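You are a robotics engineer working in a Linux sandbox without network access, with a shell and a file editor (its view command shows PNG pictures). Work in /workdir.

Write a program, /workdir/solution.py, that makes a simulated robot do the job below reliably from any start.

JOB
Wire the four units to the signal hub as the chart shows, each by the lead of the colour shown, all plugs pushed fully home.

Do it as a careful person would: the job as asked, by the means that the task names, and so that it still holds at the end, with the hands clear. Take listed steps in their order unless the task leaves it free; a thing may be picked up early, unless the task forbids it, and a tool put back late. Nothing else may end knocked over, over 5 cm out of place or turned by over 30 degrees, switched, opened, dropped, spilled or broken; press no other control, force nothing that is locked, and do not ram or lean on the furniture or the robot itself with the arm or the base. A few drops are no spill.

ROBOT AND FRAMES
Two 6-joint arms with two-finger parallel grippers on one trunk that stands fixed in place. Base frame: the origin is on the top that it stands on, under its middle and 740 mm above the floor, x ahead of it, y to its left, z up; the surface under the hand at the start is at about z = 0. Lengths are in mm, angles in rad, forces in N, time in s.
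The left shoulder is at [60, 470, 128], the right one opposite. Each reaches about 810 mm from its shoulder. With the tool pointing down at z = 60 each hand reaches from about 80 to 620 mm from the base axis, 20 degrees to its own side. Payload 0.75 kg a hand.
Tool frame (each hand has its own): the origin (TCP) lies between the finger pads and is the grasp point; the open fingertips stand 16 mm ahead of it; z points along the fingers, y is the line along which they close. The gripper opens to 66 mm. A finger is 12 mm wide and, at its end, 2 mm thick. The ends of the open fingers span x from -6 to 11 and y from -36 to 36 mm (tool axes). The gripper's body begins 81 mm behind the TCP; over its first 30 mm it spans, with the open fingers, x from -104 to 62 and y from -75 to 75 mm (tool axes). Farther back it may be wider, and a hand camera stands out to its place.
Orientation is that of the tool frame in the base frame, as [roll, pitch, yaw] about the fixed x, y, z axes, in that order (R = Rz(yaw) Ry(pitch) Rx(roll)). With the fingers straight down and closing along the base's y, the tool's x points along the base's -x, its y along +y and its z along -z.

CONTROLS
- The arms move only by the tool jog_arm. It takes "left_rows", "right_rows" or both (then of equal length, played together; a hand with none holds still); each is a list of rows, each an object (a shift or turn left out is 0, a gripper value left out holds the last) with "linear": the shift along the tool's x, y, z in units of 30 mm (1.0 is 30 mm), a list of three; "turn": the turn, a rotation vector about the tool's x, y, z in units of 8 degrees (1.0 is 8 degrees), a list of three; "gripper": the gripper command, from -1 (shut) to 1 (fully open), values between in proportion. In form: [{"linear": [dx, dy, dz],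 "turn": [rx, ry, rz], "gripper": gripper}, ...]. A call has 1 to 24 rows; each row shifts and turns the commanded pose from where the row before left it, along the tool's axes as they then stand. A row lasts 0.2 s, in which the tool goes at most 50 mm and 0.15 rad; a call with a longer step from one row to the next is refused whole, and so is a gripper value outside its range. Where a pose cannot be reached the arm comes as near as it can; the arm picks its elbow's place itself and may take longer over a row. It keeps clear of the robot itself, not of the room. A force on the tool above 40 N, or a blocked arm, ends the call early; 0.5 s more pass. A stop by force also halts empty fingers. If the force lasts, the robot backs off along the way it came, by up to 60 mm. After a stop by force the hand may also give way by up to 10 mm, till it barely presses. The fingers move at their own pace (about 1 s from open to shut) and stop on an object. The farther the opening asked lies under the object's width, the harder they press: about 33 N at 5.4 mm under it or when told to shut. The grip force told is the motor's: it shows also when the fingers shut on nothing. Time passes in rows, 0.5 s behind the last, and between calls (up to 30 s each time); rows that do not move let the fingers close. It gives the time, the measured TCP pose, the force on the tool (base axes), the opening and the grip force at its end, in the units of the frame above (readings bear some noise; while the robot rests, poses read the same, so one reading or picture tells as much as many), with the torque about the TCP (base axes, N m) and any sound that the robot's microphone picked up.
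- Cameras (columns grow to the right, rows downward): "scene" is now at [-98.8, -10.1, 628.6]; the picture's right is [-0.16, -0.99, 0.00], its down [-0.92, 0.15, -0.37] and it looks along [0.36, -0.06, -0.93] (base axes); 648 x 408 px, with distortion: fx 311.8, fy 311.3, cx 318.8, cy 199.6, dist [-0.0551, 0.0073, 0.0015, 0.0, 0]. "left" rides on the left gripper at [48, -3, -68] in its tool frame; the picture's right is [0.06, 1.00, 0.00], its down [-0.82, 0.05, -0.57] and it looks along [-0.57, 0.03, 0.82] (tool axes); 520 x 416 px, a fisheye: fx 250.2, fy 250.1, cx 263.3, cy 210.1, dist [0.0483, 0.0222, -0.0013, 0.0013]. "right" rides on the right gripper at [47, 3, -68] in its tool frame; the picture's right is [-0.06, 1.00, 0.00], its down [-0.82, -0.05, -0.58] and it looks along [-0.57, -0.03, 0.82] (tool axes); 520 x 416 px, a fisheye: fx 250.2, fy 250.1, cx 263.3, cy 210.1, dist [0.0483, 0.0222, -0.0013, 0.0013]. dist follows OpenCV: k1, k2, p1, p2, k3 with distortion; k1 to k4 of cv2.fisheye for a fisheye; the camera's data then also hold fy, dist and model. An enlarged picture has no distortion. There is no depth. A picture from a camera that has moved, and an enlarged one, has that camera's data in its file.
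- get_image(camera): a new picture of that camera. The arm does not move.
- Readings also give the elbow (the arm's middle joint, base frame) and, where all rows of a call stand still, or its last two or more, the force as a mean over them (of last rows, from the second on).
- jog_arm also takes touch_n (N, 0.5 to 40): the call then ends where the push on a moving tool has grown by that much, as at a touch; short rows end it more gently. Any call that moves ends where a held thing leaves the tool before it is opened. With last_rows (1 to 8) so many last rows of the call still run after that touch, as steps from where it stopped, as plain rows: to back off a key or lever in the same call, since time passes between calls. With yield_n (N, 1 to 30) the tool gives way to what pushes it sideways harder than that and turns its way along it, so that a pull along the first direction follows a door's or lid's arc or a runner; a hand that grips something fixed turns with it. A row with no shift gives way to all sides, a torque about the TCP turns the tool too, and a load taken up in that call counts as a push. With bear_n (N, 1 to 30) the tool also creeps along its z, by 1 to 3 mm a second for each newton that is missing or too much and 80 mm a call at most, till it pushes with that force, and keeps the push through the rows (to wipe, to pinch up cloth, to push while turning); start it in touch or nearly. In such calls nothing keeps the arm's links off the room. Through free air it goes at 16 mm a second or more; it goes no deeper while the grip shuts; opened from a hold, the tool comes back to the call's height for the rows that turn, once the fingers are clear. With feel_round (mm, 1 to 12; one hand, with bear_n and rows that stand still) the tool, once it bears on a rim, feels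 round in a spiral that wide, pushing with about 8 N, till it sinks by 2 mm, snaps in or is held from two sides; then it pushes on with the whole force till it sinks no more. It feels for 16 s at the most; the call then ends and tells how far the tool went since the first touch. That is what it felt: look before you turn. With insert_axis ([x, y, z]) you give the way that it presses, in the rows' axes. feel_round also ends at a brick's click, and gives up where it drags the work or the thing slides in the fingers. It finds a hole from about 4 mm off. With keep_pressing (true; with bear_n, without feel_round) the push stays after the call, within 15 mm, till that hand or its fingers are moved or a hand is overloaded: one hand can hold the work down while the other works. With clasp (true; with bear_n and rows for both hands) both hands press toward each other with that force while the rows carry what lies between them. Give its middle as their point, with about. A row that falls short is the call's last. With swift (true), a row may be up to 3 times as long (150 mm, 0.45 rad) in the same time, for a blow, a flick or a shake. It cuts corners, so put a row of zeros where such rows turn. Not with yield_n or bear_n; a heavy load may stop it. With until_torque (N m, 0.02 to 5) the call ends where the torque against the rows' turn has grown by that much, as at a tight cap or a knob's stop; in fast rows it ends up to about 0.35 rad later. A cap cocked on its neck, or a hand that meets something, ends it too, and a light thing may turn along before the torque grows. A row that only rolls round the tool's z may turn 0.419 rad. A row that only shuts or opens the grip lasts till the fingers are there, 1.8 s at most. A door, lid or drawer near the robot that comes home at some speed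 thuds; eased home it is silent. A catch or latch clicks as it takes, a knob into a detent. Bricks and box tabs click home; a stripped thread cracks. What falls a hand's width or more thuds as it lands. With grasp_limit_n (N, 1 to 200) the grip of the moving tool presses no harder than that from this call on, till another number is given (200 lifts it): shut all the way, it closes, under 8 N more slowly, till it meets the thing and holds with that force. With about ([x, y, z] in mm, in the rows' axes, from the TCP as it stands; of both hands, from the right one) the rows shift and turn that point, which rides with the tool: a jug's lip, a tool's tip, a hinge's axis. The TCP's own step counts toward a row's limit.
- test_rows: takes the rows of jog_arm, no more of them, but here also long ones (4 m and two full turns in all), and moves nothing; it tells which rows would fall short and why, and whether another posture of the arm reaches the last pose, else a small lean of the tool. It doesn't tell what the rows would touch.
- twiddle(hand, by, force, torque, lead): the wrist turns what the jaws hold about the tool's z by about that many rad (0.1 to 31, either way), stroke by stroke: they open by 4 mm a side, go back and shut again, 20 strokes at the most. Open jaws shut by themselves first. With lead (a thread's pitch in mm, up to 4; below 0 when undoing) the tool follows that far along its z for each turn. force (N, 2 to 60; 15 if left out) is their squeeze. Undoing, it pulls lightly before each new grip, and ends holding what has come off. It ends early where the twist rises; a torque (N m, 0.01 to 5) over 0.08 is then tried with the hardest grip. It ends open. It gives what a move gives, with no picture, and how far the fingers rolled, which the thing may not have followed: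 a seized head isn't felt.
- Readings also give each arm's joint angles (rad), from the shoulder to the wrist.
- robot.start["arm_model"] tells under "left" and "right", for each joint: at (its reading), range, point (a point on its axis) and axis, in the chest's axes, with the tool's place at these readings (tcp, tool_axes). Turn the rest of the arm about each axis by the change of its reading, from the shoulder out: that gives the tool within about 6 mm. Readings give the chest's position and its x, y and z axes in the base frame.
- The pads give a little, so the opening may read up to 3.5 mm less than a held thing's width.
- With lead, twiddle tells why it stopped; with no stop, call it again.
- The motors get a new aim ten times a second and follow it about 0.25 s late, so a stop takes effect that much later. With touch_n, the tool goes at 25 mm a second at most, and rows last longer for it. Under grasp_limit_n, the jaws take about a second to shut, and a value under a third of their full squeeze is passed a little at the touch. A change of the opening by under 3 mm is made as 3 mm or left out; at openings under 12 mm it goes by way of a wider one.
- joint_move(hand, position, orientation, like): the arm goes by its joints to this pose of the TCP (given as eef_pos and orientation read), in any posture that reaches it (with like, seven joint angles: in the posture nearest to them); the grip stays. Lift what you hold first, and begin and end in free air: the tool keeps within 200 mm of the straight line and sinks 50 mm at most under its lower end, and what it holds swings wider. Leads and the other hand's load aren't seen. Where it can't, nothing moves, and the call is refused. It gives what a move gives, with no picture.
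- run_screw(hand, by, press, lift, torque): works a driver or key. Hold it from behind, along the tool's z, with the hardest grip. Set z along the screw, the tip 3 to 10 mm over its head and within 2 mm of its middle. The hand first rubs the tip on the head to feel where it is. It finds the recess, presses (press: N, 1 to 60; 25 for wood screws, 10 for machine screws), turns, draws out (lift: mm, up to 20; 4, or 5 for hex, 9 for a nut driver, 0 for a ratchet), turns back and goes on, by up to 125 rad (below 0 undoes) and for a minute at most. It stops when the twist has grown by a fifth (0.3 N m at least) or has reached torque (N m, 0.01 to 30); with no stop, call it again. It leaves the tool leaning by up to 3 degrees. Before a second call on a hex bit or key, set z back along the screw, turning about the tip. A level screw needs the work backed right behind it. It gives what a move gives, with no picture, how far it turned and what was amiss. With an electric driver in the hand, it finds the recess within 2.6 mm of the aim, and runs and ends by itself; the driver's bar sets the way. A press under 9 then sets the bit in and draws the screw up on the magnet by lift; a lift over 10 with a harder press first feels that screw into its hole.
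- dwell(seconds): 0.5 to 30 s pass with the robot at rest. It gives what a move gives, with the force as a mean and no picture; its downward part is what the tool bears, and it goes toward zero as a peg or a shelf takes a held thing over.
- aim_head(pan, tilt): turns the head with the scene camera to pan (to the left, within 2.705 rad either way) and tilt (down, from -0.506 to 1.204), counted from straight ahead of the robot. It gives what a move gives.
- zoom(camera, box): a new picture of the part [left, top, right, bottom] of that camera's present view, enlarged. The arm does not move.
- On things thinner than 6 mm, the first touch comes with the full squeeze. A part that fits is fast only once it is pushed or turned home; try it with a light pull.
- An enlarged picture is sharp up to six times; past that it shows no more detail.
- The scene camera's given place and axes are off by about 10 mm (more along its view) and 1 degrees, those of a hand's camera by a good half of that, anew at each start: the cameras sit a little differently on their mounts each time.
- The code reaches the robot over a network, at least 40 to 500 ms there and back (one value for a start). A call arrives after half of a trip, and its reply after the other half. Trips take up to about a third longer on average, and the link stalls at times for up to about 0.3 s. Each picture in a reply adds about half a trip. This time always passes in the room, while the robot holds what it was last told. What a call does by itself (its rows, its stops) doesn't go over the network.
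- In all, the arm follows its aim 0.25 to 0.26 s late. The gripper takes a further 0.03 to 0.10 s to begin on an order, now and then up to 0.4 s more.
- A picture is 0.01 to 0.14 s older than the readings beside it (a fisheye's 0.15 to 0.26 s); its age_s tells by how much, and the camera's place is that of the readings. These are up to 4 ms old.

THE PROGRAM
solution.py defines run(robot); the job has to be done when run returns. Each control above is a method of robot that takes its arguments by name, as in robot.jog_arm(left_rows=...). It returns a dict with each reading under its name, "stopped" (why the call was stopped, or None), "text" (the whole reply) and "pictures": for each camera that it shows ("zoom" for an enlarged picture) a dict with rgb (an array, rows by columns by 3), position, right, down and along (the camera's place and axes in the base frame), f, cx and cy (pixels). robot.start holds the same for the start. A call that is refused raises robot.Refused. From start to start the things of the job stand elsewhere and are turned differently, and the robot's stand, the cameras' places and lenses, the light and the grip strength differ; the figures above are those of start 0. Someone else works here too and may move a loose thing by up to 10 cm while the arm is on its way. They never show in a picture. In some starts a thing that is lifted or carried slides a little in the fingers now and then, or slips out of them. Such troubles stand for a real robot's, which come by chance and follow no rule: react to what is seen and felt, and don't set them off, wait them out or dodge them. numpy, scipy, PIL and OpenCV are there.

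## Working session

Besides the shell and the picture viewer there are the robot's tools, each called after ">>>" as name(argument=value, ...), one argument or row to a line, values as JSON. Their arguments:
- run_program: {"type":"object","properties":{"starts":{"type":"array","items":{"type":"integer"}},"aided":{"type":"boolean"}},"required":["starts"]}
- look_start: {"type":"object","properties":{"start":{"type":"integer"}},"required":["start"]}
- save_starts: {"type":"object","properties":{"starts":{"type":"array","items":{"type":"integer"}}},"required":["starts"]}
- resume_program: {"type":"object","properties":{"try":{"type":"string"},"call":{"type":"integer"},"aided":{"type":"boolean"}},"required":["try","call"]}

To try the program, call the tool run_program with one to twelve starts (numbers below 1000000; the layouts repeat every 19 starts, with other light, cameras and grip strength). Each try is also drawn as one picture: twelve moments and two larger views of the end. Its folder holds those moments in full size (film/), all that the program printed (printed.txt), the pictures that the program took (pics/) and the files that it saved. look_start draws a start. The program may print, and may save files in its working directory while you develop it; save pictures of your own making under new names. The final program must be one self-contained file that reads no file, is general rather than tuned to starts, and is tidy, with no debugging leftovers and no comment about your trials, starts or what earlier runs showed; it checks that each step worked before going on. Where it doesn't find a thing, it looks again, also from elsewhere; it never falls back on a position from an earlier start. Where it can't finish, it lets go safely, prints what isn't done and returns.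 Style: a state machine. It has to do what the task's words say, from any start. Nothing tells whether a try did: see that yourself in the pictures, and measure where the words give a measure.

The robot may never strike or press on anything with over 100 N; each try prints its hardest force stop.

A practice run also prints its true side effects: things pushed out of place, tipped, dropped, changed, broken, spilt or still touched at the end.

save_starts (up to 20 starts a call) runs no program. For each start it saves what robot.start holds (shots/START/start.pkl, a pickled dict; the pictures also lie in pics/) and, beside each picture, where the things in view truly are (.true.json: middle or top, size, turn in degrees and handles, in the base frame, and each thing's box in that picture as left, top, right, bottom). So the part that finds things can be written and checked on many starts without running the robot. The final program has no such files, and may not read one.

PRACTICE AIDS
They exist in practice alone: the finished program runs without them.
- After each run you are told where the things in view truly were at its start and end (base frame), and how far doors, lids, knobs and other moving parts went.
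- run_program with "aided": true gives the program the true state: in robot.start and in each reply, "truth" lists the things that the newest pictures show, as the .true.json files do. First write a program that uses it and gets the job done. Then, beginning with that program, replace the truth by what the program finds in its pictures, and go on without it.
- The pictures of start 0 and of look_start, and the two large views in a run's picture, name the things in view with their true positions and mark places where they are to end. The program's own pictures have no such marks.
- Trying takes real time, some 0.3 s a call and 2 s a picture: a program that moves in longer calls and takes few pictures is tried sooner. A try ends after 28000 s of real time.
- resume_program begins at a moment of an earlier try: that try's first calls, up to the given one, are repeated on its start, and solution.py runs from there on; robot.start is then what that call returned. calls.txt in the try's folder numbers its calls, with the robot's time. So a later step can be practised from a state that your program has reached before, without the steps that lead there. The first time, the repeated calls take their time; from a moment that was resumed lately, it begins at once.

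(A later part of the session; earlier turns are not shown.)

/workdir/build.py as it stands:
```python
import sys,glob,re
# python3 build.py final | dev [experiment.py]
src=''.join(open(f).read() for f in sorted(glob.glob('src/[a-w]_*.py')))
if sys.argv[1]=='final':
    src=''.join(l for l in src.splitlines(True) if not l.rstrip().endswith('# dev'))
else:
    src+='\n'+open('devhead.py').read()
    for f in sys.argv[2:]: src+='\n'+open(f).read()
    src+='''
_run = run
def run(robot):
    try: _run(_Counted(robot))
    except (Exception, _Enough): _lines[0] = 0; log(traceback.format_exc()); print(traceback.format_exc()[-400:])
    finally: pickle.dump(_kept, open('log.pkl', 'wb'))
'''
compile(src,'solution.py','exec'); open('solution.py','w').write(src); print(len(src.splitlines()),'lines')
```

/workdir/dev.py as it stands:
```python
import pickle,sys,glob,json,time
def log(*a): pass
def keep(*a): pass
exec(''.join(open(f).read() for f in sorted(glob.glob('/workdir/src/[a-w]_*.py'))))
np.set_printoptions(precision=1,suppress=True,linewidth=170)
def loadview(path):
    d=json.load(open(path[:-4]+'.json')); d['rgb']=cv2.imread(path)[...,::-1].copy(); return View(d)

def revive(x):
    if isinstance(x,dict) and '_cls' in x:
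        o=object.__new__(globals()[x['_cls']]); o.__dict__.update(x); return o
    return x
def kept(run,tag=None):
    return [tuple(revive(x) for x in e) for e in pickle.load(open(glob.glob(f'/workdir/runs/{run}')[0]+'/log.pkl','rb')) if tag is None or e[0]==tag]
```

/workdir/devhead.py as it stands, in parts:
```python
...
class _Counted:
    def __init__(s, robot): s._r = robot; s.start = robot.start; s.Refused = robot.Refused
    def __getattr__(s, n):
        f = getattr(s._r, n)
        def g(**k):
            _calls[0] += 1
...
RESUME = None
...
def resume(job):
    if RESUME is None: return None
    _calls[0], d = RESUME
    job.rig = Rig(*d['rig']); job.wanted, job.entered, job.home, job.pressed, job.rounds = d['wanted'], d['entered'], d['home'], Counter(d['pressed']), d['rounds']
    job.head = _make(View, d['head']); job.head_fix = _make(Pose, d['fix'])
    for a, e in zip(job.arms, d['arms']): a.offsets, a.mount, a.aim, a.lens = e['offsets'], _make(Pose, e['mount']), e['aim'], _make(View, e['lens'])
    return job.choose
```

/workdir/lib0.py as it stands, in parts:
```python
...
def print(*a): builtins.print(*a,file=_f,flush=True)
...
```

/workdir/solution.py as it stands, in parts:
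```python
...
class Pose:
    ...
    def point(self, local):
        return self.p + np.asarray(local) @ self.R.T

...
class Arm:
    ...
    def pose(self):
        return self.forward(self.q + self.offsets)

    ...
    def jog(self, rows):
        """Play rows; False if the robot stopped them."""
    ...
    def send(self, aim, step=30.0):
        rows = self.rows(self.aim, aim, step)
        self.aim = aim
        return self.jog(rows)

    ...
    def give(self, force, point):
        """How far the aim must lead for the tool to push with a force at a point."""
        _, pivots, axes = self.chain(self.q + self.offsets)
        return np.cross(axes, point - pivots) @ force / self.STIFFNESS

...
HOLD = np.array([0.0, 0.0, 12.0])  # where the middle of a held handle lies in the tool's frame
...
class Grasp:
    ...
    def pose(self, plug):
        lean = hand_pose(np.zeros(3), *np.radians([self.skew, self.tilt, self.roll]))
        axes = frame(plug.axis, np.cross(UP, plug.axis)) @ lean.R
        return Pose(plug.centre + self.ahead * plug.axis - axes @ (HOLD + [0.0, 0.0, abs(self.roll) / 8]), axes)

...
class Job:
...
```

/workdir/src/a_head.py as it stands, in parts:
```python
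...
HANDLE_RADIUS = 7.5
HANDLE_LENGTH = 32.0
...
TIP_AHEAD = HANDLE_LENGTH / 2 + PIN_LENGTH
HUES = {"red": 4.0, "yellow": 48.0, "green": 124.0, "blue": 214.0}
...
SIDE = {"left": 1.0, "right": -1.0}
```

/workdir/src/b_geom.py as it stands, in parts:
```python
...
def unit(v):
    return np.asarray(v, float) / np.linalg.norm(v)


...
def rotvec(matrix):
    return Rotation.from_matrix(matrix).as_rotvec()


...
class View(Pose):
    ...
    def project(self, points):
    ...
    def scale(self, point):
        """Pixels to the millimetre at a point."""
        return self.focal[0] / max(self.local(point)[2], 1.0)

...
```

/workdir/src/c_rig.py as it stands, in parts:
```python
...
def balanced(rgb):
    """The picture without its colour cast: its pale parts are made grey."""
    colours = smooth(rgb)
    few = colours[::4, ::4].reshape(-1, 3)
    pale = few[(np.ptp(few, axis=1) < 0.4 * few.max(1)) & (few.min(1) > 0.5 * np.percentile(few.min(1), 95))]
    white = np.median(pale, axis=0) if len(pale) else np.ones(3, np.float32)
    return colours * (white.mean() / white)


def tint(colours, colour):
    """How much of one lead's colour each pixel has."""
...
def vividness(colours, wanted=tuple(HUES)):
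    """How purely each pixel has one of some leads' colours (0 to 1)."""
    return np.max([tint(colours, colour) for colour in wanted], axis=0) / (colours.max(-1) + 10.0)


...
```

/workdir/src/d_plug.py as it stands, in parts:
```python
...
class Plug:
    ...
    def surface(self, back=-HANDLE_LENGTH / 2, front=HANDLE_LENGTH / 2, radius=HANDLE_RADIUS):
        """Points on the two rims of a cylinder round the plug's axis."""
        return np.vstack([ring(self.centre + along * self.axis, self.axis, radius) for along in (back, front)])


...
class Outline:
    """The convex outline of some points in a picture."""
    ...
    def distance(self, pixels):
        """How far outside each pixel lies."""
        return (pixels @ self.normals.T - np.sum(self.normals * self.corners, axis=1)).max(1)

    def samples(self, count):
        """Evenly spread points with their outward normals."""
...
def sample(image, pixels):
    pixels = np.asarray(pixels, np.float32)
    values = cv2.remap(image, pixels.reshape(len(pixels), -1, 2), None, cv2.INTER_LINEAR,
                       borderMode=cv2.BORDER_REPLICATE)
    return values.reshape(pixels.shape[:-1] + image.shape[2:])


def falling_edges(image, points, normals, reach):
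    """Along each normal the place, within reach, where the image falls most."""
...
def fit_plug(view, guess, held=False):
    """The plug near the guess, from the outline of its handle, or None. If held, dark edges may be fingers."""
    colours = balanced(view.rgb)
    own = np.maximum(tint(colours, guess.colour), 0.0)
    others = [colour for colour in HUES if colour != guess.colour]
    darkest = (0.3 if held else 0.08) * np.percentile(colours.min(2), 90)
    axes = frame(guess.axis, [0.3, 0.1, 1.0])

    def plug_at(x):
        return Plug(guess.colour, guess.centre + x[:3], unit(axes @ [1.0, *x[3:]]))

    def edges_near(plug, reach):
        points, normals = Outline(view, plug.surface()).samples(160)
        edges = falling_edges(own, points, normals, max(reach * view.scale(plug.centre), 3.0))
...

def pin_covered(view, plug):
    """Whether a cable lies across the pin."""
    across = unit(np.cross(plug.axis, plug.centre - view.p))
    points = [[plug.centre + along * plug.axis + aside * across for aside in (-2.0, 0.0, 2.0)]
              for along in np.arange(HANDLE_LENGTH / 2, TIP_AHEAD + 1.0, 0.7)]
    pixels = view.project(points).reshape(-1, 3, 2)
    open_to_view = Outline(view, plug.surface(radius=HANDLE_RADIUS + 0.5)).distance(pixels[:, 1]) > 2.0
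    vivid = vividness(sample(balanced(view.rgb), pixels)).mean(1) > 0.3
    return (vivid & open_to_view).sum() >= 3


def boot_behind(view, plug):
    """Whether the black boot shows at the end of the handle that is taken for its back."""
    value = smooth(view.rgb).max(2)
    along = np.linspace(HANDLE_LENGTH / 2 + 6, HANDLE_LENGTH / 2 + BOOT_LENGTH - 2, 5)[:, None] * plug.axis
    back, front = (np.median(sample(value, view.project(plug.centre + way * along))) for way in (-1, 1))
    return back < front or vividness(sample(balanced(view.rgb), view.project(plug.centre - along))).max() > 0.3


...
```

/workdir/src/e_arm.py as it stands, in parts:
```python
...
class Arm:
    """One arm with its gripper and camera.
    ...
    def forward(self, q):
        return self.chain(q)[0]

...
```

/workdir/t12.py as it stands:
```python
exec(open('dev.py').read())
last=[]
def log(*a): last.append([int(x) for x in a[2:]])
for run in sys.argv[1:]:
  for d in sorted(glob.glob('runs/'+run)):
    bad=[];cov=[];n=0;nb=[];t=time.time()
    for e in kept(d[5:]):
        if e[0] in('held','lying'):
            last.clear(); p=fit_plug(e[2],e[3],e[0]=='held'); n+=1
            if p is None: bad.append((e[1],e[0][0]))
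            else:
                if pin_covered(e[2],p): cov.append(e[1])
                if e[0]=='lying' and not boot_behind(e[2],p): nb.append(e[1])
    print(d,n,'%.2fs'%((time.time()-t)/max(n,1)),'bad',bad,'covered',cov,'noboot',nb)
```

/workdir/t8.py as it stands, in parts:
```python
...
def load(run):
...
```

View /workdir/tmp/m.png

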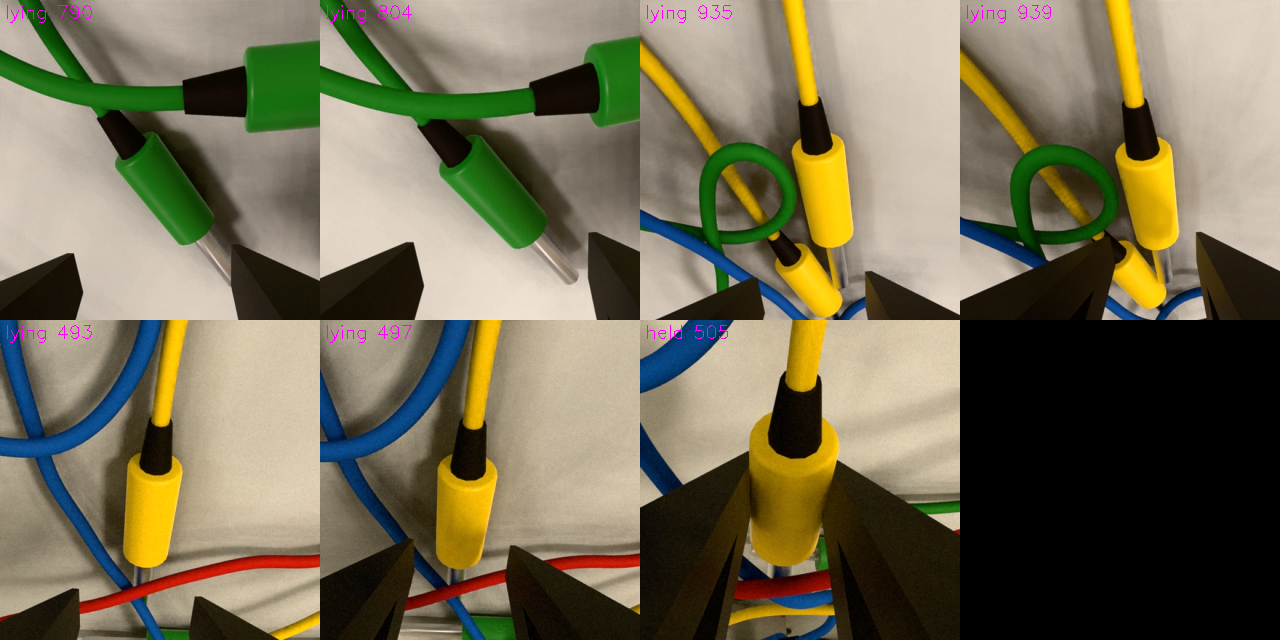

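```bash
cd /workdir && cat > t14.py <<'E'
exec(open('dev.py').read())
e=[e for e in kept('017_start4','lying') if e[1]==790][0]
view,guess=e[2],e[3]
colours=balanced(view.rgb); own=np.maximum(tint(colours,'green'),0)
points,normals=Outline(view,guess.surface()).samples(40)
edges=falling_edges(own,points,normals,2.5*view.scale(guess.centre))
inner,outer=sample(colours,edges-4*normals),sample(colours,edges+4*normals)
print(0.08*np.percentile(colours.min(2),90))
for i in range(0,40,2): print(edges[i].round(),inner[i],outer[i],round(float(vividness(outer[i],['red','yellow','blue'])),2))
E
python3 t14.py
```

```text
10.4901085
[347. 348.] [26.5 45.7 17.3] [27.5 25.5 15.6] 0.26
[344. 366.] [ 9.2 40.6  3. ] [36.3 33.4 27.7] 0.12
[329. 384.] [15.4 61.1  7.9] [89.5 84.9 79.2] 0.06
[305. 397.] [38.3 84.1 35.5] [115.  115.4 115.1] -0.0
[279. 383.] [26.3 82.8 24.1] [118.4 119.  118.5] -0.0
[263. 363.] [25.6 82.  23.5] [111.8 112.5 111.7] 0.0
[246. 343.] [26.3 81.6 23.2] [106.9 108.6 107. ] -0.0
[230. 323.] [25.9 79.9 22. ] [104.9 106.2 104.4] 0.0
[213. 303.] [26.9 80.8 23.7] [104.7 105.7 104.2] 0.0
[197. 283.] [28.2 81.3 25.4] [105.3 106.  105.3] 0.0
[207. 258.] [11.  62.4  8. ] [10.5  8.2  2.7] 0.26
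[225. 243.] [ 7.2 58.8  5.2] [5.5 4.2 0.6] 0.23
[235. 217.] [18.6 39.5  8.2] [16.3 16.   3.7] 0.4
[259. 220.] [18.2 23.2 10.2] [20.1 19.2  6.5] 0.42
[264. 230.] [18.6 45.1 10.1] [12.6 12.3  2.8] 0.37
[279. 251.] [19.  45.2 10.3] [ 9.6 10.   1.8] 0.23
[294. 272.] [19.6 45.3 11. ] [5.9 6.3 0.9] 0.14
[308. 294.] [19.9 46.2 10.8] [6.7 6.3 0.4] 0.3
[323. 315.] [19.8 44.3 11. ] [11.2 10.5  1.6] 0.41
[338. 336.] [18.5 42.6  9.4] [22.1 20.4  9.1] 0.35
```

```bash
cd /workdir && python3 - <<'E'
import re
def sub(f,a,b):
    s=open(f).read(); assert s.count(a)==1,(f,a,s.count(a)); open(f,'w').write(s.replace(a,b))
sub('src/c_rig.py','"""The picture without its colour cast: its pale parts are made grey."""','"""The picture without its colour cast: its pale parts are made one standard grey."""')
sub('src/c_rig.py','return colours * (white.mean() / white)','return colours * (130.0 / white)')
sub('src/c_rig.py','(colours.max(-1) + 10.0)','(colours.max(-1) + 30.0)')
sub('src/d_plug.py','darkest = (0.3 if held else 0.08) * np.percentile(colours.min(2), 90)','darkest = 0.3 * np.percentile(colours.min(2), 90) if held else -1.0')
s=open('src/d_plug.py').read()
i=s.index('def pin_covered'); j=s.index('def boot_behind')
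s=s[:i]+'''def pin_covered(view, plug):
    """Whether a cable lies across the pin: its colour shows on the pin and, unlike a reflection, on both sides."""
    across = unit(np.cross(plug.axis, plug.centre - view.p))
    points = [[plug.centre + along * plug.axis + aside * across for aside in (-5.0, -2.0, 0.0, 2.0, 5.0)]
              for along in np.arange(HANDLE_LENGTH / 2, TIP_AHEAD + 6.0, 0.7)]
    pixels = view.project(points)
    in_view = Outline(view, plug.surface(radius=HANDLE_RADIUS + 0.5)).distance(pixels) > 2.0
    colours = sample(balanced(view.rgb), pixels)
    for colour in HUES:
        vivid = ((vividness(colours, [colour]) > 0.25) & in_view).reshape(-1, 5)
        if (vivid[:-7, 1:4].sum(1) >= 2).sum() >= 3 and vivid[:, 0].any() and vivid[:, 4].any():
            return True
    return False


'''+s[j:]
sub2=s.replace('view.project(plug.centre - along))).max() > 0.3','view.project(plug.centre - along))).max() > 0.25'); open('src/d_plug.py','w').write(sub2)
E
nproc; for r in '017*' '018*' '019*' '020_start2' '016*'; do timeout 550 python3 t12.py "$r" | cut -c1-400 & done; wait
```

```text
2
runs/018_start4 0 0.01s bad [] covered [] noboot []
runs/016_start2 18 0.52s bad [] covered [] noboot []
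runs/019_start4 21 0.48s bad [] covered [] noboot []
runs/020_start2 34 0.40s bad [] covered [245, 250, 259, 269, 275, 290, 316, 342, 351, 376, 401, 427, 454, 479, 507, 532, 560, 590, 615] noboot []
runs/017_start2 65 0.36s bad [(544, 'l'), (553, 'l'), (562, 'l'), (571, 'l'), (600, 'l'), (610, 'l'), (619, 'l'), (628, 'l'), (637, 'l')] covered [493, 497, 505] noboot [580, 590, 646]
runs/017_start4 92 0.28s bad [] covered [] noboot []
```

```bash
cd /workdir && python3 build.py dev
```

```text
1725 lines
```

>>> run_program(
  starts=[4,2],
)

```text
start 4: the program ran to its end; ended at 893 s after 755 calls; force stops 1, the hardest at 47 N; side effects: none; picture: runs/021_start4/film.png
truly, at the start (base frame, mm): yellow jack lead middle [217.0, -237.0, 3.0]; yellow jack plug middle [178.0, -81.0, 8.0], turned 17.0 degrees; yellow jack plug middle [221.0, -76.0, 8.0], turned 12.0 degrees; red jack lead middle [201.0, 268.0, 3.0]; red jack plug middle [145.0, 116.0, 8.0], turned 164.0 degrees; red jack plug middle [188.0, 107.0, 8.0], turned -8.0 degrees; blue jack lead middle [346.0, -210.0, 3.0]; blue jack plug middle [278.0, -68.0, 8.0], turned -158.0 degrees; blue jack plug middle [318.0, -50.0, 8.0], turned -166.0 degrees; green jack lead middle [311.0, 272.0, 3.0]; green jack plug middle [297.0, 112.0, 8.0], turned 171.0 degrees; green jack plug middle [342.0, 114.0, 8.0], turned 6.0 degrees; wiring chart middle [596.0, 15.0, 133.0], turned -89.0 degrees
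truly, at the end (base frame, mm): yellow jack lead middle [264.0, 196.0, 14.0]; yellow jack plug middle [398.0, 355.0, 34.0], turned 89.0 degrees; yellow jack plug middle [398.0, 43.0, 34.0], turned 82.0 degrees; red jack lead middle [256.0, 89.0, 15.0]; red jack plug middle [398.0, -49.0, 34.0], turned -81.0 degrees; red jack plug middle [398.0, 225.0, 34.0], turned -91.0 degrees; blue jack lead middle [278.0, -48.0, 15.0]; blue jack plug middle [398.0, -185.0, 34.0], turned 86.0 degrees; blue jack plug middle [397.0, 89.0, 34.0], turned 85.0 degrees; green jack lead middle [263.0, -158.0, 14.0]; green jack plug middle [397.0, -315.0, 34.0], turned -91.0 degrees; green jack plug middle [398.0, -3.0, 34.0], turned 91.0 degrees; output hub middle [300.0, 625.0, 25.0], turned -90.0 degrees; large bearing middle [215.0, 670.0, 5.0], turned 180.0 degrees; lobed disc middle [300.0, 726.0, 9.0], turned -73.0 degrees; three-armed cover middle [421.0, 680.0, 9.0], turned -90.0 degrees
All plugs are home.

start 2: the program ran to its end; ended at 890 s after 780 calls; force stops 1, the hardest at 40 N; side effects: none; picture: runs/021_start2/film.png
truly, at the start (base frame, mm): yellow jack lead middle [97.0, -169.0, 3.0]; yellow jack plug middle [144.0, -15.0, 8.0], turned -14.0 degrees; yellow jack plug middle [184.0, -34.0, 8.0], turned -19.0 degrees; red jack lead middle [242.0, 214.0, 5.0]; red jack plug middle [139.0, 96.0, 7.0], turned -28.0 degrees; red jack plug middle [172.0, 65.0, 7.0], turned -33.0 degrees; blue jack lead middle [361.0, -180.0, 3.0]; blue jack plug middle [283.0, -49.0, 8.0], turned -146.0 degrees; blue jack plug middle [318.0, -23.0, 8.0], turned 176.0 degrees; green jack lead middle [219.0, 211.0, 4.0]; green jack plug middle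 [280.0, 63.0, 7.0], turned 29.0 degrees; green jack plug middle [320.0, 85.0, 7.0], turned 31.0 degrees; wiring chart middle [600.0, -11.0, 133.0], turned -91.0 degrees
truly, at the end (base frame, mm): yellow jack lead middle [288.0, 201.0, 15.0]; yellow jack plug middle [398.0, 43.0, 34.0], turned -97.0 degrees; yellow jack plug middle [398.0, 355.0, 34.0], turned 90.0 degrees; red jack lead middle [324.0, 39.0, 17.0]; red jack plug middle [398.0, -49.0, 34.0], turned 88.0 degrees; red jack plug middle [398.0, 225.0, 34.0], turned 90.0 degrees; blue jack lead middle [282.0, -51.0, 12.0]; blue jack plug middle [398.0, -185.0, 34.0], turned 52.0 degrees; blue jack plug middle [398.0, 89.0, 34.0], turned 89.0 degrees; green jack lead middle [335.0, -140.0, 24.0]; green jack plug middle [398.0, -315.0, 34.0], turned -91.0 degrees; green jack plug middle [398.0, -3.0, 34.0], turned 90.0 degrees; output hub middle [300.0, 625.0, 25.0], turned -90.0 degrees; large bearing middle [215.0, 670.0, 5.0], turned 180.0 degrees; lobed disc middle [300.0, 726.0, 9.0], turned -73.0 degrees; three-armed cover middle [421.0, 680.0, 9.0], turned -90.0 degrees
All plugs are home.
```

```bash
cd /workdir; python3 summ.py 021; grep -h BIAS runs/021*/out.txt | cut -c1-120
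```

```text
start2 All plugs are home. 
    | Rblu>6 e0 snap 14 | Rblu>N | Lblu>0(12,-13,0,0) e0 snap 17 | Lgre>N | Rgre>7(22,0,0,-7) e6 snap 17 | Rgre>2(22,0,15,0) e2 snap 17 | Lred>5(22,0,0,-7) e0 snap 14 | Rred>3(22,0,-30,0) e1 <556:stopped in row 1 (right hand): the arm was blocked; the commande> 20 | PRESS snap 14 | Lyel>4(22,-13,-30,0) e8 snap 20 | Lyel>1 <736:40N> e6 <748:stopped in row 2 (left hand): the arm was blocked; the commanded> 23 | PRESS snap 20
start4 All plugs are home. 
    | Rblu>6 e0 snap 14 | Rblu>N | Lblu>0 e0 snap 14 | Lgre>N | Rgre>7 e4 snap 14 | Lgre>2 e1 snap 17 | Ryel>N(22,0,0,-12) | Lyel>4 e6 snap 20 | Lyel>1 e0 snap 17 | Lred>N(30,0,0,-55) <572:40N> | Lred>5 e4 snap 17 | Lred>N | Rred>3 e6 <720:stopped in row 2 (right hand): the arm was blocked; the commande> 20 | PRESS snap 20
[145] BIAS right blue 6 [ 0.  -0.1  0. ] [57.3 -0.2 -0.1] 7.63
[228] BIAS left blue 0 [-0.  -0.3 -0.2] [57.3 -0.2 -0.3] 8.56
[357] BIAS right green 7 [-0.   0.6 -0.1] [57.3 -0.3  0.2] 7.99
[421] BIAS right green 2 [-0.  -0.   0.4] [57.3  0.5  0.3] 10.13
[487] BIAS left red 5 [ 0.  -0.1  0. ] [57.3 -0.2  0.3] 8.51
[543] BIAS right red 3 [0.  0.1 0.1] [57.3 -0.1 -0.1] 7.95
[670] BIAS left yellow 4 [ 0.  -0.1 -0.1] [57.3 -0.2  0.1] 7.88
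[738] BIAS left yellow 1 [0.  0.1 0.4] [57.2  0.1 -2.7] 9.5
[143] BIAS right blue 6 [ 0.  -0.1 -0.2] [57.3 -0.2  0.1] 8.83
[226] BIAS left blue 0 [ 0.  -0.1 -0. ] [57.3 -0.1  0.1] 8.05
[313] BIAS right green 7 [-0.  -0.1  0.4] [57.3 -0.   0.1] 7.84
[384] BIAS left green 2 [ 0.  -0.1  0.3] [57.3  0.2  0. ] 7.7
[484] BIAS left yellow 4 [-0.  -0.2 -0.6] [57.3  0.2 -0.1] 9.13
[551] BIAS left yellow 1 [0.  0.1 0.1] [57.3 -0.1  0.1] 8.4
[634] BIAS left red 5 [-0.  -0.2  0.2] [57.3  0.  -0.2] 8.7
[711] BIAS right red 3 [-0.  -0.1 -0.2] [57.3  1.3  0.7] 10.95
```

View /workdir/runs/021_start2/film.png

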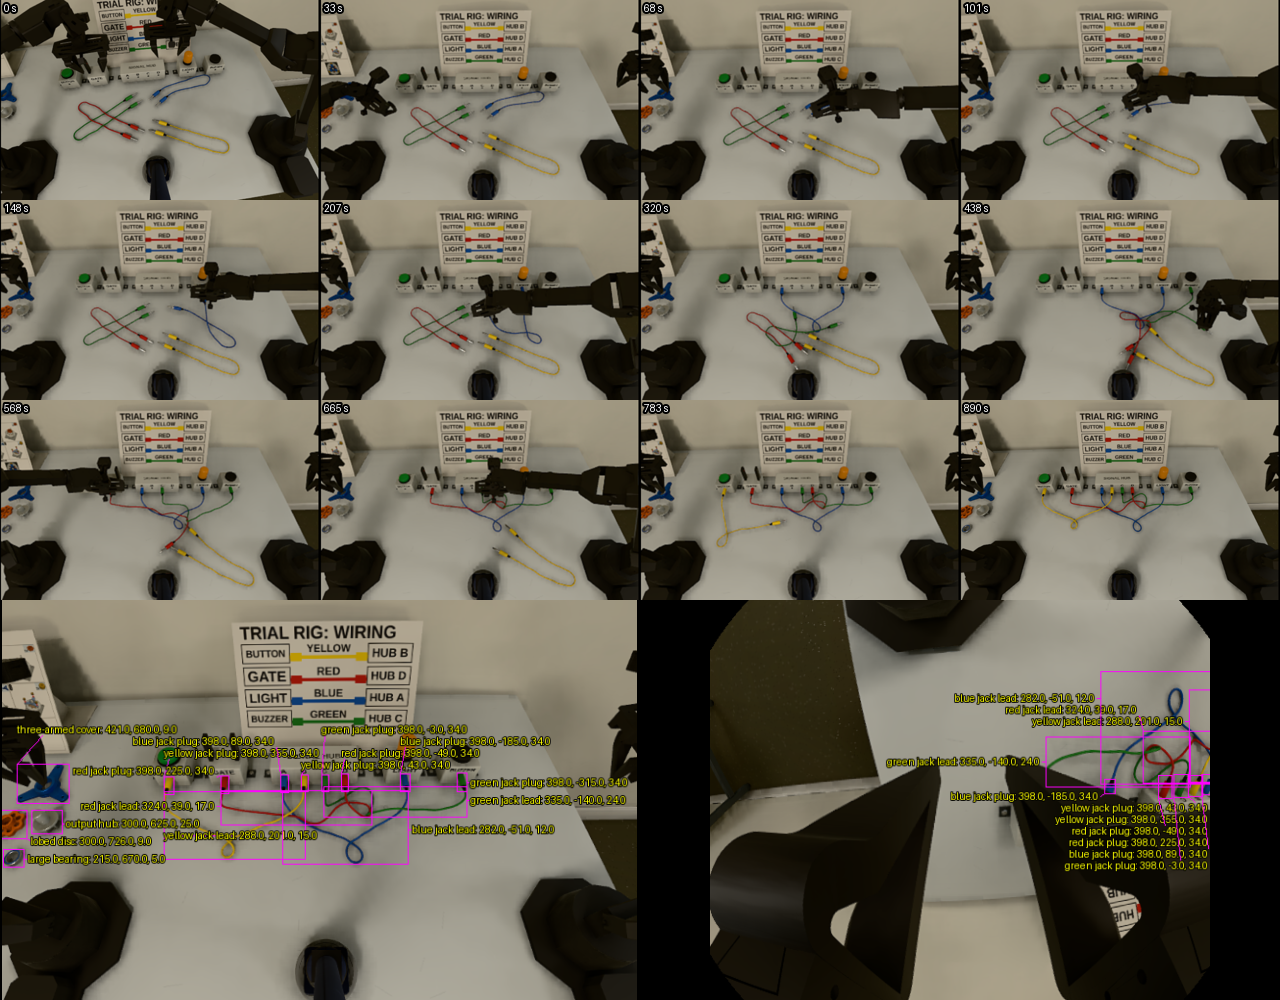

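```bash
cd /workdir && awk -F'[][]' '$2>=541 && $2<=558' runs/021_start2/out.txt | cut -c1-330; echo; awk -F'[][]' '$2>=726 && $2<=750' runs/021_start2/out.txt | grep -v '] fit' | cut -c1-330
```

```text
[541] step 1.8 F1.0 7.7 [0.2 0.2] [-5.9 -8.9 -0.2]
[543] fit red 85 85 30 26 26 14
[543] fit red 86 85 30 26 26 14
[543] fit red 86 85 30 26 26 14
[543] held [ 0.9 -0.1 11.4] [-41.5  -0.1  29.3] 22.91
[543] BIAS right red 3 [0.  0.1 0.1] [57.3 -0.1 -0.1] 7.95
[544] step 2.0 F2.0 10.4 [-0.  0.] [-6.  -6.6  0.5]
[545] step 2.0 F2.0 10.5 [-0.  0.] [-6.8 -6.  -0.7]
[546] step 2.0 F5.0 11.5 [0.2 0. ] [-5.6 -1.5  0.2]
[547] step 2.0 F8.0 13.1 [0.4 0. ] [-7.4  2.  -1.5]
[548] step 2.0 F8.0 15.1 [0.3 0.2] [-5.8  2.4 -1.9]
[549] step 2.0 F8.0 17.4 [0.1 0. ] [-10.6  -5.7  -2.8]
[550] step 2.0 F8.0 19.2 [0.2 0.2] [-12.8  -7.6  -1.3]
[551] step 2.0 F8.0 19.8 [0.4 0.2] [-14.6 -10.1  -0.4]
[552] step 2.0 F11.0 20.3 [0.9 0.2] [-16.   -6.5   0.2]
[553] step 2.0 F14.0 20.8 [1.3 0.3] [-16.4  -1.9   1.4]
[554] step 2.0 F17.0 21.5 [1.6 0.3] [-23.3  -8.3  -3.4]
[555] step 2.0 F20.0 24.7 [1.9 0.4] [-21.8  -2.   -4.1]
[556]    REPLY stopped in row 1 (right hand): the arm was blocked; the commanded pose is now the measured one ['stopped in row 1 (right hand): the arm was blocked; the commanded pose is now the measured one']
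[556] step 2.0 F20.0 28.0 [-0.3  0.3] [-1.  -4.1 -1.6]
[556] STATE withdraw

[726] step 2.0 F0.0 -3.5 [ 0.8 -1.2] [-5.1  8.5  0.5]
[727] step 2.0 F0.0 -1.0 [ 1.3 -1.6] [-4.7 10.5  0.5]
[728] step 1.8 F0.0 1.0 [-0.1 -1. ] [-5.6 11.  -0.7]
[729] step 1.8 F0.0 2.4 [ 0.5 -1.5] [-1.3  1.6  1.2]
[730] step 1.8 F0.0 2.7 [ 0.6 -1.5] [-2.2  1.6 -0.2]
[731] step 1.8 F0.5 2.8 [ 0.5 -1.5] [-3.8  6.3 -1.4]
[732] step 1.8 F1.0 3.2 [ 0.3 -0.9] [-4.9  7.3 -0.6]
[733] step 1.8 F2.0 4.8 [0. 0.] [-5.2  4.5 -0.3]
[734] step 1.8 F2.0 5.3 [-0.2  0.4] [-6.9  7.8 -2.1]
[735] step 1.8 F4.0 5.8 [-0.3  0.9] [-8.4  8.3 -3.7]
[736]    REPLY stopped in row 2 (left hand): the force on the tool passed its limit at 40 N (the readings are from after the stop); the commanded pose is now the measured one ['stopped in row 2 (left hand): the force on the tool passed its limit at 40 N (the readings are from after the stop); the commanded pose is now the measur
[736] step 1.8 F6.0 10.1 [-0.   2.2] [-2.5  5.5 -1.2]
[738] held [ 1.3  0.1 11.1] [-40.4   0.4  30.4] 24.91
[738] BIAS left yellow 1 [0.  0.1 0.4] [57.2  0.1 -2.7] 9.5
[739] step 2.0 F2.0 11.0 [-0.3 -1.7] [  3.6 -10.4   0.8]
[740] step 2.0 F5.0 11.3 [-0.5 -1.8] [ -1.6 -10.    2.1]
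[741] step 2.0 F8.0 12.3 [-0.6 -1.9] [ -2.9 -10.8   1.6]
[742] step 2.0 F11.0 12.9 [-0.8 -1.9] [-6.9 -9.4  1.3]
[743] step 2.0 F14.0 17.2 [-0.5 -0.6] [-8.8 -7.9 -1.2]
[744] step 2.0 F14.0 19.2 [-0.8  0.6] [-16.8   6.4  -5.5]
[745] step 2.0 F14.0 19.3 [-0.9  0.6] [-20.3   9.1  -3.8]
[746] step 2.0 F17.0 19.6 [-1.2  0.6] [-20.4   6.2  -2.6]
[747] step 2.0 F20.0 20.0 [-1.4  0.6] [-20.1   0.   -1.8]
[748]    REPLY stopped in row 2 (left hand): the arm was blocked; the commanded pose is now the measured one ['stopped in row 2 (left hand): the arm was blocked; the commanded pose is now the measured one']
[748] step 2.0 F23.0 20.1 [0.3 0.4] [-1.5  4.6 -2.5]
[748] STATE withdraw
```

```bash
cd /workdir && awk -F'[][]' '$2>=562 && $2<=585' runs/021_start4/out.txt | grep -v 'option\|] fit' | cut -c1-420; echo; awk -F'[][]' '$2>=700 && $2<=722' runs/021_start4/out.txt | grep -v '] fit' | cut -c1-250
```

```text
[564] STATE choose
[566] ROUND 10 home [0, 1, 2, 4, 6, 7] {0: 27.5, 1: 28.0, 2: 27.5, 4: 28.5, 6: 28.75, 7: 28.0}
[566] plugs red [(1.24, [164.0, 128.0], -90), (1.24, [146.0, 126.0], -101), (1.24, [146.0, 126.0], -101), (0.93, [160.0, 175.0], 89), (0.75, [160.0, 185.0], 86), (0.66, [164.0, 196.0], 79), (0.59, [163.0, 206.0], 87), (0.54, [173.0, 237.0], 87)]
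[566] plugs yellow [(1.33, [407.0, 44.0], -180), (1.19, [406.0, 370.0], -178), (1.17, [409.0, 369.0], -180)]
[566] plugs green [(1.34, [408.0, -330.0], -180), (1.3, [407.0, -4.0], -180)]
[566] plugs blue [(1.35, [408.0, -194.0], -180), (1.31, [407.0, 92.0], -180), (0.57, [244.0, -52.0], 118)]
[566] TASK left Plug(colour='red', centre=array([162.9, 231. ,   3.3]), axis=array([-0.6, -0.8,  0. ])) Grasp(tilt=30.0, roll=0.0, skew=0.0, ahead=-55.0) None Plug(colour='red', centre=array([285.5, 199.1,   7.5]), axis=array([ 0.2, -1. ,  0. ]))
[566] STATE pick
[570] settle 1 [-0.2 -1.2  0.2]
[572]    REPLY stopped in row 1 (left hand): the force on the tool passed its limit at 47 N (the readings are from after the stop); the commanded pose is now the measured one ['stopped in row 1 (left hand): the force on the tool passed its limit at 47 N (the readings are from after the stop); the commanded pose is now the measured one']
[572] settle 1 [ 0.2 -1.8  4.7]
[573] grip 2.8 True
[575] STATE lay_down
[577] settle 1 [0.9 0.2 0.2]
[578] settle 1 [-0.4 -0.4 -0. ]
[578] STATE withdraw
[581] STATE choose
[583] ROUND 11 home [0, 1, 2, 4, 6, 7] {0: 27.5, 1: 28.0, 2: 27.5, 4: 28.5, 6: 28.75, 7: 28.0}
[583] plugs red [(1.4, [190.0, 136.0], -129), (1.39, [142.0, 157.0], -110), (0.63, [288.0, 318.0], 54), (0.43, [289.0, 378.0], -38)]
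[583] plugs yellow [(1.33, [407.0, 44.0], -180), (1.2, [406.0, 370.0], -178), (1.2, [406.0, 370.0], -179), (0.7, [366.0, 46.0], 177)]
[583] plugs green [(1.34, [408.0, -330.0], -180), (1.3, [407.0, -4.0], -180)]
[583] plugs blue [(1.35, [408.0, -194.0], -180), (1.31, [407.0, 92.0], -180), (0.55, [244.0, -52.0], 118)]
[583] TASK left Plug(colour='red', centre=array([189.5, 135.5,   7.5]), axis=array([-0.6, -0.8,  0. ])) Grasp(tilt=22.0, roll=0.0, skew=0.0, ahead=0.0) 5 None
[583] STATE pick

[700] held [-1.3 -0.4 11.9] [-44.3  -0.9  28.3] 20.85
[700] socket 43 43 3.74
[700] socket moved [-0.   0.1  1.5]
[701] step 2.0 F0.0 -3.8 [ 1.  -0.5] [-5.6 -9.7 -0.2]
[702] step 2.0 F0.0 -0.2 [-0.1 -0.3] [-5.9 -9.2  0.2]
[703] step 1.8 F0.0 2.6 [0.7 0.1] [-5.7 -9.9 -0.9]
[704] step 1.8 F0.0 3.0 [ 1.5 -0.4] [ -5.6 -10.1   1.6]
[705] step 1.8 F0.5 3.1 [ 1.5 -0.4] [ -7.5 -10.7   0.5]
[706] step 1.8 F1.0 3.2 [ 1.5 -0.4] [-5.2 -3.7  2.7]
[707] step 1.8 F2.0 3.2 [ 1.4 -0.5] [-2.5  2.7  2.2]
[708] step 1.8 F4.0 3.3 [ 1.5 -0.7] [-3.4  5.9  4. ]
[709] step 1.8 F6.0 10.9 [-0.9 -0.6] [ 0.6  9.8 -0.9]
[711] held [-1.3 -0.4 11.9] [-44.4  -0.3  28. ] 20.44
[711] BIAS right red 3 [-0.  -0.1 -0.2] [57.3  1.3  0.7] 10.95
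[712] step 2.0 F2.0 11.5 [-0.3  0.8] [-9.3 -8.7 -1.4]
[713] step 2.0 F5.0 13.0 [-0.1  1. ] [-11.6 -10.3  -0.3]
[714] step 2.0 F8.0 13.4 [-0.2  1.2] [-14.   -8.7  -0.6]
[715] step 2.0 F11.0 16.1 [-0.3  1.3] [-13.8  -4.9  -2.4]
[716] step 2.0 F11.0 18.9 [-0.2  0.8] [-17.2  -6.7  -1.5]
[717] step 2.0 F11.0 18.9 [-0.1  0.9] [-18.6 -10.2  -1.5]
[718] step 2.0 F14.0 19.4 [-0.   0.9] [-20.4  -8.8  -1.3]
[719] step 2.0 F17.0 19.6 [0.1 1.2] [-21.5  -4.4  -1.8]
[720]    REPLY stopped in row 2 (right hand): the arm was blocked; the commanded pose is now the measured one ['stopped in row 2 (right hand): the arm was blocked; the commanded pose is now the measured one']
[720] step 2.0 F20.0 20.0 [0.1 1. ] [ 1.4  1.4 -1.8]
[720] STATE withdraw
```

```bash
cd /workdir && cat > t15.py <<'E'
exec(open('dev.py').read())
class R: pass
for run,calls in (('021_start2',list(range(552,557))+list(range(734,737))+list(range(744,749))),('021_start4',range(716,721))):
    r=R(); r.start=pickle.load(open('shots/%s/start.pkl'%run.split('start')[1],'rb')); arms={h:Arm(r,h) for h in SIDE}
    for e in kept(run,'jog'):
        if e[1] in calls:
            a=arms[e[2]]; A,Q=a.forward(e[3]),a.forward(e[4])
            print(e[1],e[2],'dq',(e[3]-e[4])*1e3,'dp',A.p-Q.p,'rot',np.degrees(rotvec(A.R@Q.R.T)),'F',e[5],'M',np.array(e[6])*100,e[7])
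# all snaps
for run in ('021_start2','021_start4'):
    r=R(); r.start=pickle.load(open('shots/%s/start.pkl'%run.split('start')[1],'rb')); arms={h:Arm(r,h) for h in SIDE}
    out=[]
    for e in kept(run,'jog'):
        a=arms[e[2]]; A,Q=a.forward(e[3]),a.forward(e[4]); d=np.linalg.norm(A.p-Q.p)
        if d>17: out.append((e[1],round(d),round(np.degrees(np.linalg.norm(rotvec(A.R@Q.R.T))),1)))
    print(run,out)
E
python3 t15.py | cut -c1-1200; sed -n '553,557p' runs/021_start2/calls.txt | cut -c1-400
```

```text
552 right dq [-75.6   3.6  -7.3 -28.5  -4.9   7.3] dp [ 35.4 -25.4   2.2] rot [-0.3 -1.5 -4. ] F [-16.   -6.5   0.2] M [  9. -15.  14.] 13.6
553 right dq [-93.3   2.6  -7.2 -40.9  -7.    8.1] dp [ 44.1 -32.4   3.5] rot [-0.5 -2.1 -4.7] F [-16.4  -1.9   1.4] M [-21.  15.   2.] 13.6
554 right dq [-112.6    1.2   -8.3  -46.5   -8.4    6.3] dp [ 52.5 -39.5   4.9] rot [-0.5 -2.5 -5.6] F [-23.3  -8.3  -3.4] M [ 32. -14.  27.] 13.6
555 right dq [-128.4   -3.5   -3.6  -51.9  -10.1    9.4] dp [ 58.5 -46.9   6.4] rot [-0.6 -2.8 -6.5] F [-21.8  -2.   -4.1] M [-11.  27.   5.] 13.6
556 right dq [-127.2    1.4  -13.3  -47.4   -6.8    6.8] dp [ 58.4 -45.2   6.5] rot [-0.5 -2.6 -6.5] F [-1.  -4.1 -1.6] M [16. 14.  5.] 13.6
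734 left dq [-16.8  -9.   12.4 -10.9 -14.1  11.4] dp [8.  5.9 1.7] rot [-0.5 -0.7  1. ] F [-6.9  7.8 -2.1] M [  0.  -2. -12.] 13.5
735 left dq [-29.8  -8.7  11.1 -16.6 -15.8  12.1] dp [14.5  9.7  2.4] rot [-0.5 -1.   1.7] F [-8.4  8.3 -3.7] M [-30.   9. -16.] 13.5
736 left dq [-38.9 -10.4  14.2 -11.9 -15.2  15.1] dp [17.1 13.3  2. ] rot [-0.6 -0.8  2.4] F [-2.5  5.5 -1.2] M [-27. -22. -16.] 13.5
744 left dq [-91.1  -0.4 -14.7 -32.2  10.4  10.3] dp [43.1 31.2  6.9] rot [ 0.4 -1.7  5.3] F [-16.8   6.4  -5.5] M [-27. -10. -34.] 13.4
745 left dq [-94.6  -0.2 -14.  -34.    3.9   6.1] dp [45.1 31.6  6.8] rot [ 0.3 -1.9  5. ] F [-20.3   9.1  -3.8] M [-27. -12. -24.] 13.4
746 left dq [-112.9   -2.7  -11.7  -44.8   -0.7    5.4] dp [53.7 38.7  8.3] rot [ 0.4 -2.5  5.7] F [-20.4   6.2  -2.6] M [-3. 25. -3.] 13.4
747 left dq [-132.5   -3.5  -13.6  -50.3   -1.4    3.2] dp [62.3 45.9  9.8] rot [ 0.5 -2.8  6.6] F [-20.1   0.   -1.8] M [ 1. 49.  8.] 13.4
748 left dq [-150.4    0.8  -24.9  -56.9    1.8    2. ] dp [71.1 51.5 11.5] rot [ 0.6 -3.2  7.5] F [-1.5  4.6 -2.5] M [-14.  16.   0.] 13.4
716 right dq [-73.3  -3.   -2.3 -22.5  -6.1   3.2] dp [ 34.  -23.9   3.7] rot [-0.  -1.3 -3.8] F [-17.2  -6.7  -1.5] M [-6. 16.  0.] 13.5
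717 right dq [-78.4   1.3  -9.7 -20.9  -5.   -3.3] dp [ 36.8 -24.2   3.6] rot [-0.  -1.3 -3.8] F [-18.6 -10.2  -1.5] M [ 15. -22.  15.] 13.5
718 right dq [-96.2  -1.4  -7.4 -30.1 -10.3  -0.5] dp [ 45.2 -30.7   5. ] rot [ 0.  -1.8 -4.6] F [-20.4  -8.8  -1.3] M [  2. -15.   8.] 13.5
719 right dq [-115.3   -1.   -10.   -38.6  -12.     1.2] dp [ 54.3 -37.4   6.1] rot [-0.  -2.3 -5.6] F [-21.5  -4.4  -1.8] M [-20.   2.   4.] 13.5
720 right dq [-133.5   -2.2  -11.5  -46.7  -13.4    1.4] dp [ 62.8 -44.2   7.7] rot [-0.1 -2.8 -6.4] F [ 1.4  1.4 -1.8] M [10.  7. -5.] 13.5
021_start2 [(107, 30, np.float64(0.6)), (149, 18, np.float64(2.3)), (150, 18, np.float64(2.2)), (151, 18, np.float64(2.0)), (152, 19, np.float64(1.8)), (153, 25, np.float64(2.6)), (154, 31, np.float64(3.4)), (155, 32, np.float64(3.3)), (156, 31, np.float64(3.4)), (157, 31, np.float64(3.4)), (158, 32, np.float64(3.4)), (231, 17, np.float64(1.5)), (232, 17, np.float64(1.7)), (234, 17, np.float64(1.6)), (235, 19, np.float64(1.5)), (236, 29, np.float64(2.3)), (237, 38, np.float64(3.5)), (238, 48, np.float64(4.3)), (239, 54, np.float64(5.2)), (240, 56, np.float64(5.2)), (266, 19, np.float64(2.2)), (368, 18, np.float64(2.4)), (369, 18, np.float64(2.3)), (370, 18, np.float64(2.1)), (371, 19, np.float64(2.2)), (424, 24, np.float64(2.1)), (425, 33, np.float64(3.3)), (426, 37, np.float64(3.4)), (427, 50, np.float64(4.1)), (428, 64, np.float64(5.4)), (429, 74, np.float64(6.7)), (430, 73, np.float64(6.8)), (438, 171, np.float64(47.2)), (461, 101, np.float64(61.1)), (494, 22, np.float64(2.4)), (495, 25, np.float64(2.9)), (496, 24, np.float64(2.8)), (497, 24, np.float64(2.9)), (546, 21, np.float64(2.2)), (547, 31, np.float64(3.3)), (548, 31, np.float64(3.3)), (549, 31, np.float64(3.2)), (550, 31
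021_start4 [(149, 19, np.float64(1.6)), (150, 26, np.float64(2.5)), (151, 27, np.float64(3.4)), (152, 28, np.float64(3.2)), (229, 17, np.float64(1.5)), (230, 23, np.float64(2.8)), (231, 26, np.float64(2.3)), (232, 36, np.float64(3.1)), (233, 43, np.float64(4.2)), (234, 43, np.float64(4.1)), (259, 17, np.float64(1.9)), (388, 24, np.float64(2.0)), (389, 34, np.float64(3.6)), (390, 36, np.float64(3.3)), (391, 38, np.float64(3.3)), (392, 51, np.float64(4.4)), (393, 65, np.float64(5.6)), (394, 74, np.float64(7.0)), (395, 74, np.float64(6.9)), (424, 19, np.float64(2.0)), (494, 19, np.float64(2.8)), (495, 19, np.float64(2.9)), (496, 19, np.float64(2.8)), (497, 21, np.float64(3.0)), (520, 21, np.float64(2.2)), (554, 20, np.float64(1.9)), (555, 28, np.float64(2.9)), (556, 31, np.float64(2.9)), (557, 43, np.float64(3.9)), (558, 55, np.float64(4.9)), (559, 60, np.float64(5.9)), (560, 66, np.float64(6.0)), (568, 28, np.float64(1.3)), (585, 28, np.float64(0.9)), (641, 22, np.float64(2.4)), (642, 27, np.float64(2.9)), (643, 28, np.float64(3.4)), (644, 29, np.float64(3.2)), (669, 19, np.float64(2.3)), (708, 19, np.float64(1.2)), (709, 19, np.float64(2.3)), (713, 21, np.float64(2.1)), (714, 33, np
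553 632.1 s jog_arm
554 633.2 s jog_arm
555 634.3 s jog_arm
556 635.5 s jog_arm
557 636.9 s jog_arm
```

```bash
cd /workdir && cat > mkexp.py <<'E'
# python3 mkexp.py run call body.py -> solution.py that resumes with calibration and aims at that call
import sys,pickle,glob,subprocess
exec(open('dev.py').read())
run,call=sys.argv[1],int(sys.argv[2])
ks=pickle.load(open(glob.glob(f'runs/{run}')[0]+'/log.pkl','rb'))
st=[e for e in ks if e[0]=='state' and e[1]<=call][-1][2]
for e in ks:
    if e[0]=='jog' and e[1]<=call: st['arms'][e[2]=='right']['aim']=e[3]
model=pickle.load(open('shots/%d/start.pkl'%(int(run.split('start')[1])%19),'rb'))
open('tmp/exp.py','w').write('import base64\nRESUME=pickle.loads(base64.b64decode(%r))\n'%__import__('base64').b64encode(pickle.dumps((call,st)))+(open(sys.argv[3]).read() if len(sys.argv)>3 else ''))
subprocess.run(['python3','build.py','dev','tmp/exp.py'])
E
cat > x5.py <<'E'
def run(robot):
    job=Job(robot); resume(job); arm=job.arms[0]; inward=job.rig.inward
    def show(tag):
        A,Q=arm.forward(arm.aim),arm.forward(arm.q)
        print(tag,'x %.1f'%(arm.pose.p@inward),'lead %.0f'%np.linalg.norm(A.p-Q.p),'dq1 %.0f'%((arm.aim-arm.q)[0]*1e3),arm.force,arm.snapped,(arm.reply['stopped'] or '')[:60])
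    show('start')
    base=arm.q.copy(); lead=arm.aim-arm.q-arm.give(14*inward,arm.pose.point(HOLD))
    for f in (26,):
        arm.send(base+lead+arm.give(f*inward,arm.pose.point(HOLD)),49.0); show(f)
    arm.jog([{}]); show('still')
    arm.jog([{},{},{}]); show('still')
E
python3 mkexp.py 021_start2 745 x5.py; ls runs/021_start2
```

```text
1739 lines
calls.txt
film
film.png
log.pkl
out.txt
pics
printed.txt
solution.py
```

>>> resume_program(
  try="021_start2",
  call=745,
)

```text
start 2: the program ran to its end; ended at 842 s after 0 calls; force stops 1, the hardest at 40 N; side effects: tr yellow lead a is still touched; picture: runs/022_start2/film.png
truly, at the start (base frame, mm): yellow jack lead middle [97.0, -169.0, 3.0]; yellow jack plug middle [144.0, -15.0, 8.0], turned -14.0 degrees; yellow jack plug middle [184.0, -34.0, 8.0], turned -19.0 degrees; red jack lead middle [242.0, 214.0, 5.0]; red jack plug middle [139.0, 96.0, 7.0], turned -28.0 degrees; red jack plug middle [172.0, 65.0, 7.0], turned -33.0 degrees; blue jack lead middle [361.0, -180.0, 3.0]; blue jack plug middle [283.0, -49.0, 8.0], turned -146.0 degrees; blue jack plug middle [318.0, -23.0, 8.0], turned 176.0 degrees; green jack lead middle [219.0, 211.0, 4.0]; green jack plug middle [280.0, 63.0, 7.0], turned 29.0 degrees; green jack plug middle [320.0, 85.0, 7.0], turned 31.0 degrees; wiring chart middle [600.0, -11.0, 133.0], turned -91.0 degrees
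truly, at the end (base frame, mm): yellow jack lead middle [281.0, 203.0, 15.0]; yellow jack plug middle [385.0, 43.0, 35.0], turned -103.0 degrees; yellow jack plug middle [398.0, 355.0, 34.0], turned 90.0 degrees; red jack lead middle [324.0, 39.0, 17.0]; red jack plug middle [398.0, -49.0, 34.0], turned 88.0 degrees; red jack plug middle [398.0, 225.0, 34.0], turned 90.0 degrees; blue jack lead middle [282.0, -51.0, 12.0]; blue jack plug middle [398.0, -185.0, 34.0], turned 52.0 degrees; blue jack plug middle [398.0, 89.0, 34.0], turned 89.0 degrees; green jack lead middle [335.0, -140.0, 24.0]; green jack plug middle [398.0, -315.0, 34.0], turned -91.0 degrees; green jack plug middle [398.0, -3.0, 34.0], turned 90.0 degrees; wiring chart middle [600.0, -11.0, 133.0], turned -91.0 degrees
^^^^^^^^^^^^^^
  File "solution.py", line 1724, in run
    job=Job(robot); resume(job); arm=job.arms[0]; inward=job.rig.inward
  File "solution.py", line 1269, in __init__
    self.arms = [Arm(robot, hand) for hand in SIDE]
                 ~~~^^^^^^^^^^^^^
  File "solution.py", line 727, in __init__
    lens = View(start["pictures"][hand])
                ~~~~~~~~~~~~~~~~~^^^^^^
KeyError: 'left'
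```

```bash
cd /workdir && python3 - <<'E'
s=open('devhead.py').read()
s=s.replace("    def __init__(s, robot): s._r = robot; s.start = robot.start; s.Refused = robot.Refused\n","""    def __init__(s, robot):
        s._r = robot; s.start = robot.start; s.Refused = robot.Refused
        if RESUME is not None: s.start = dict(robot.start, pictures={h: dict(rgb=np.zeros((4, 4, 3)), position=[0, 0, 0], right=[1, 0, 0], down=[0, 1, 0], along=[0, 0, 1], f=1, cx=0, cy=0) for h in SIDE})
""")
open('devhead.py','w').write(s)
E
python3 mkexp.py 021_start2 745 x5.py
```

```text
1741 lines
```

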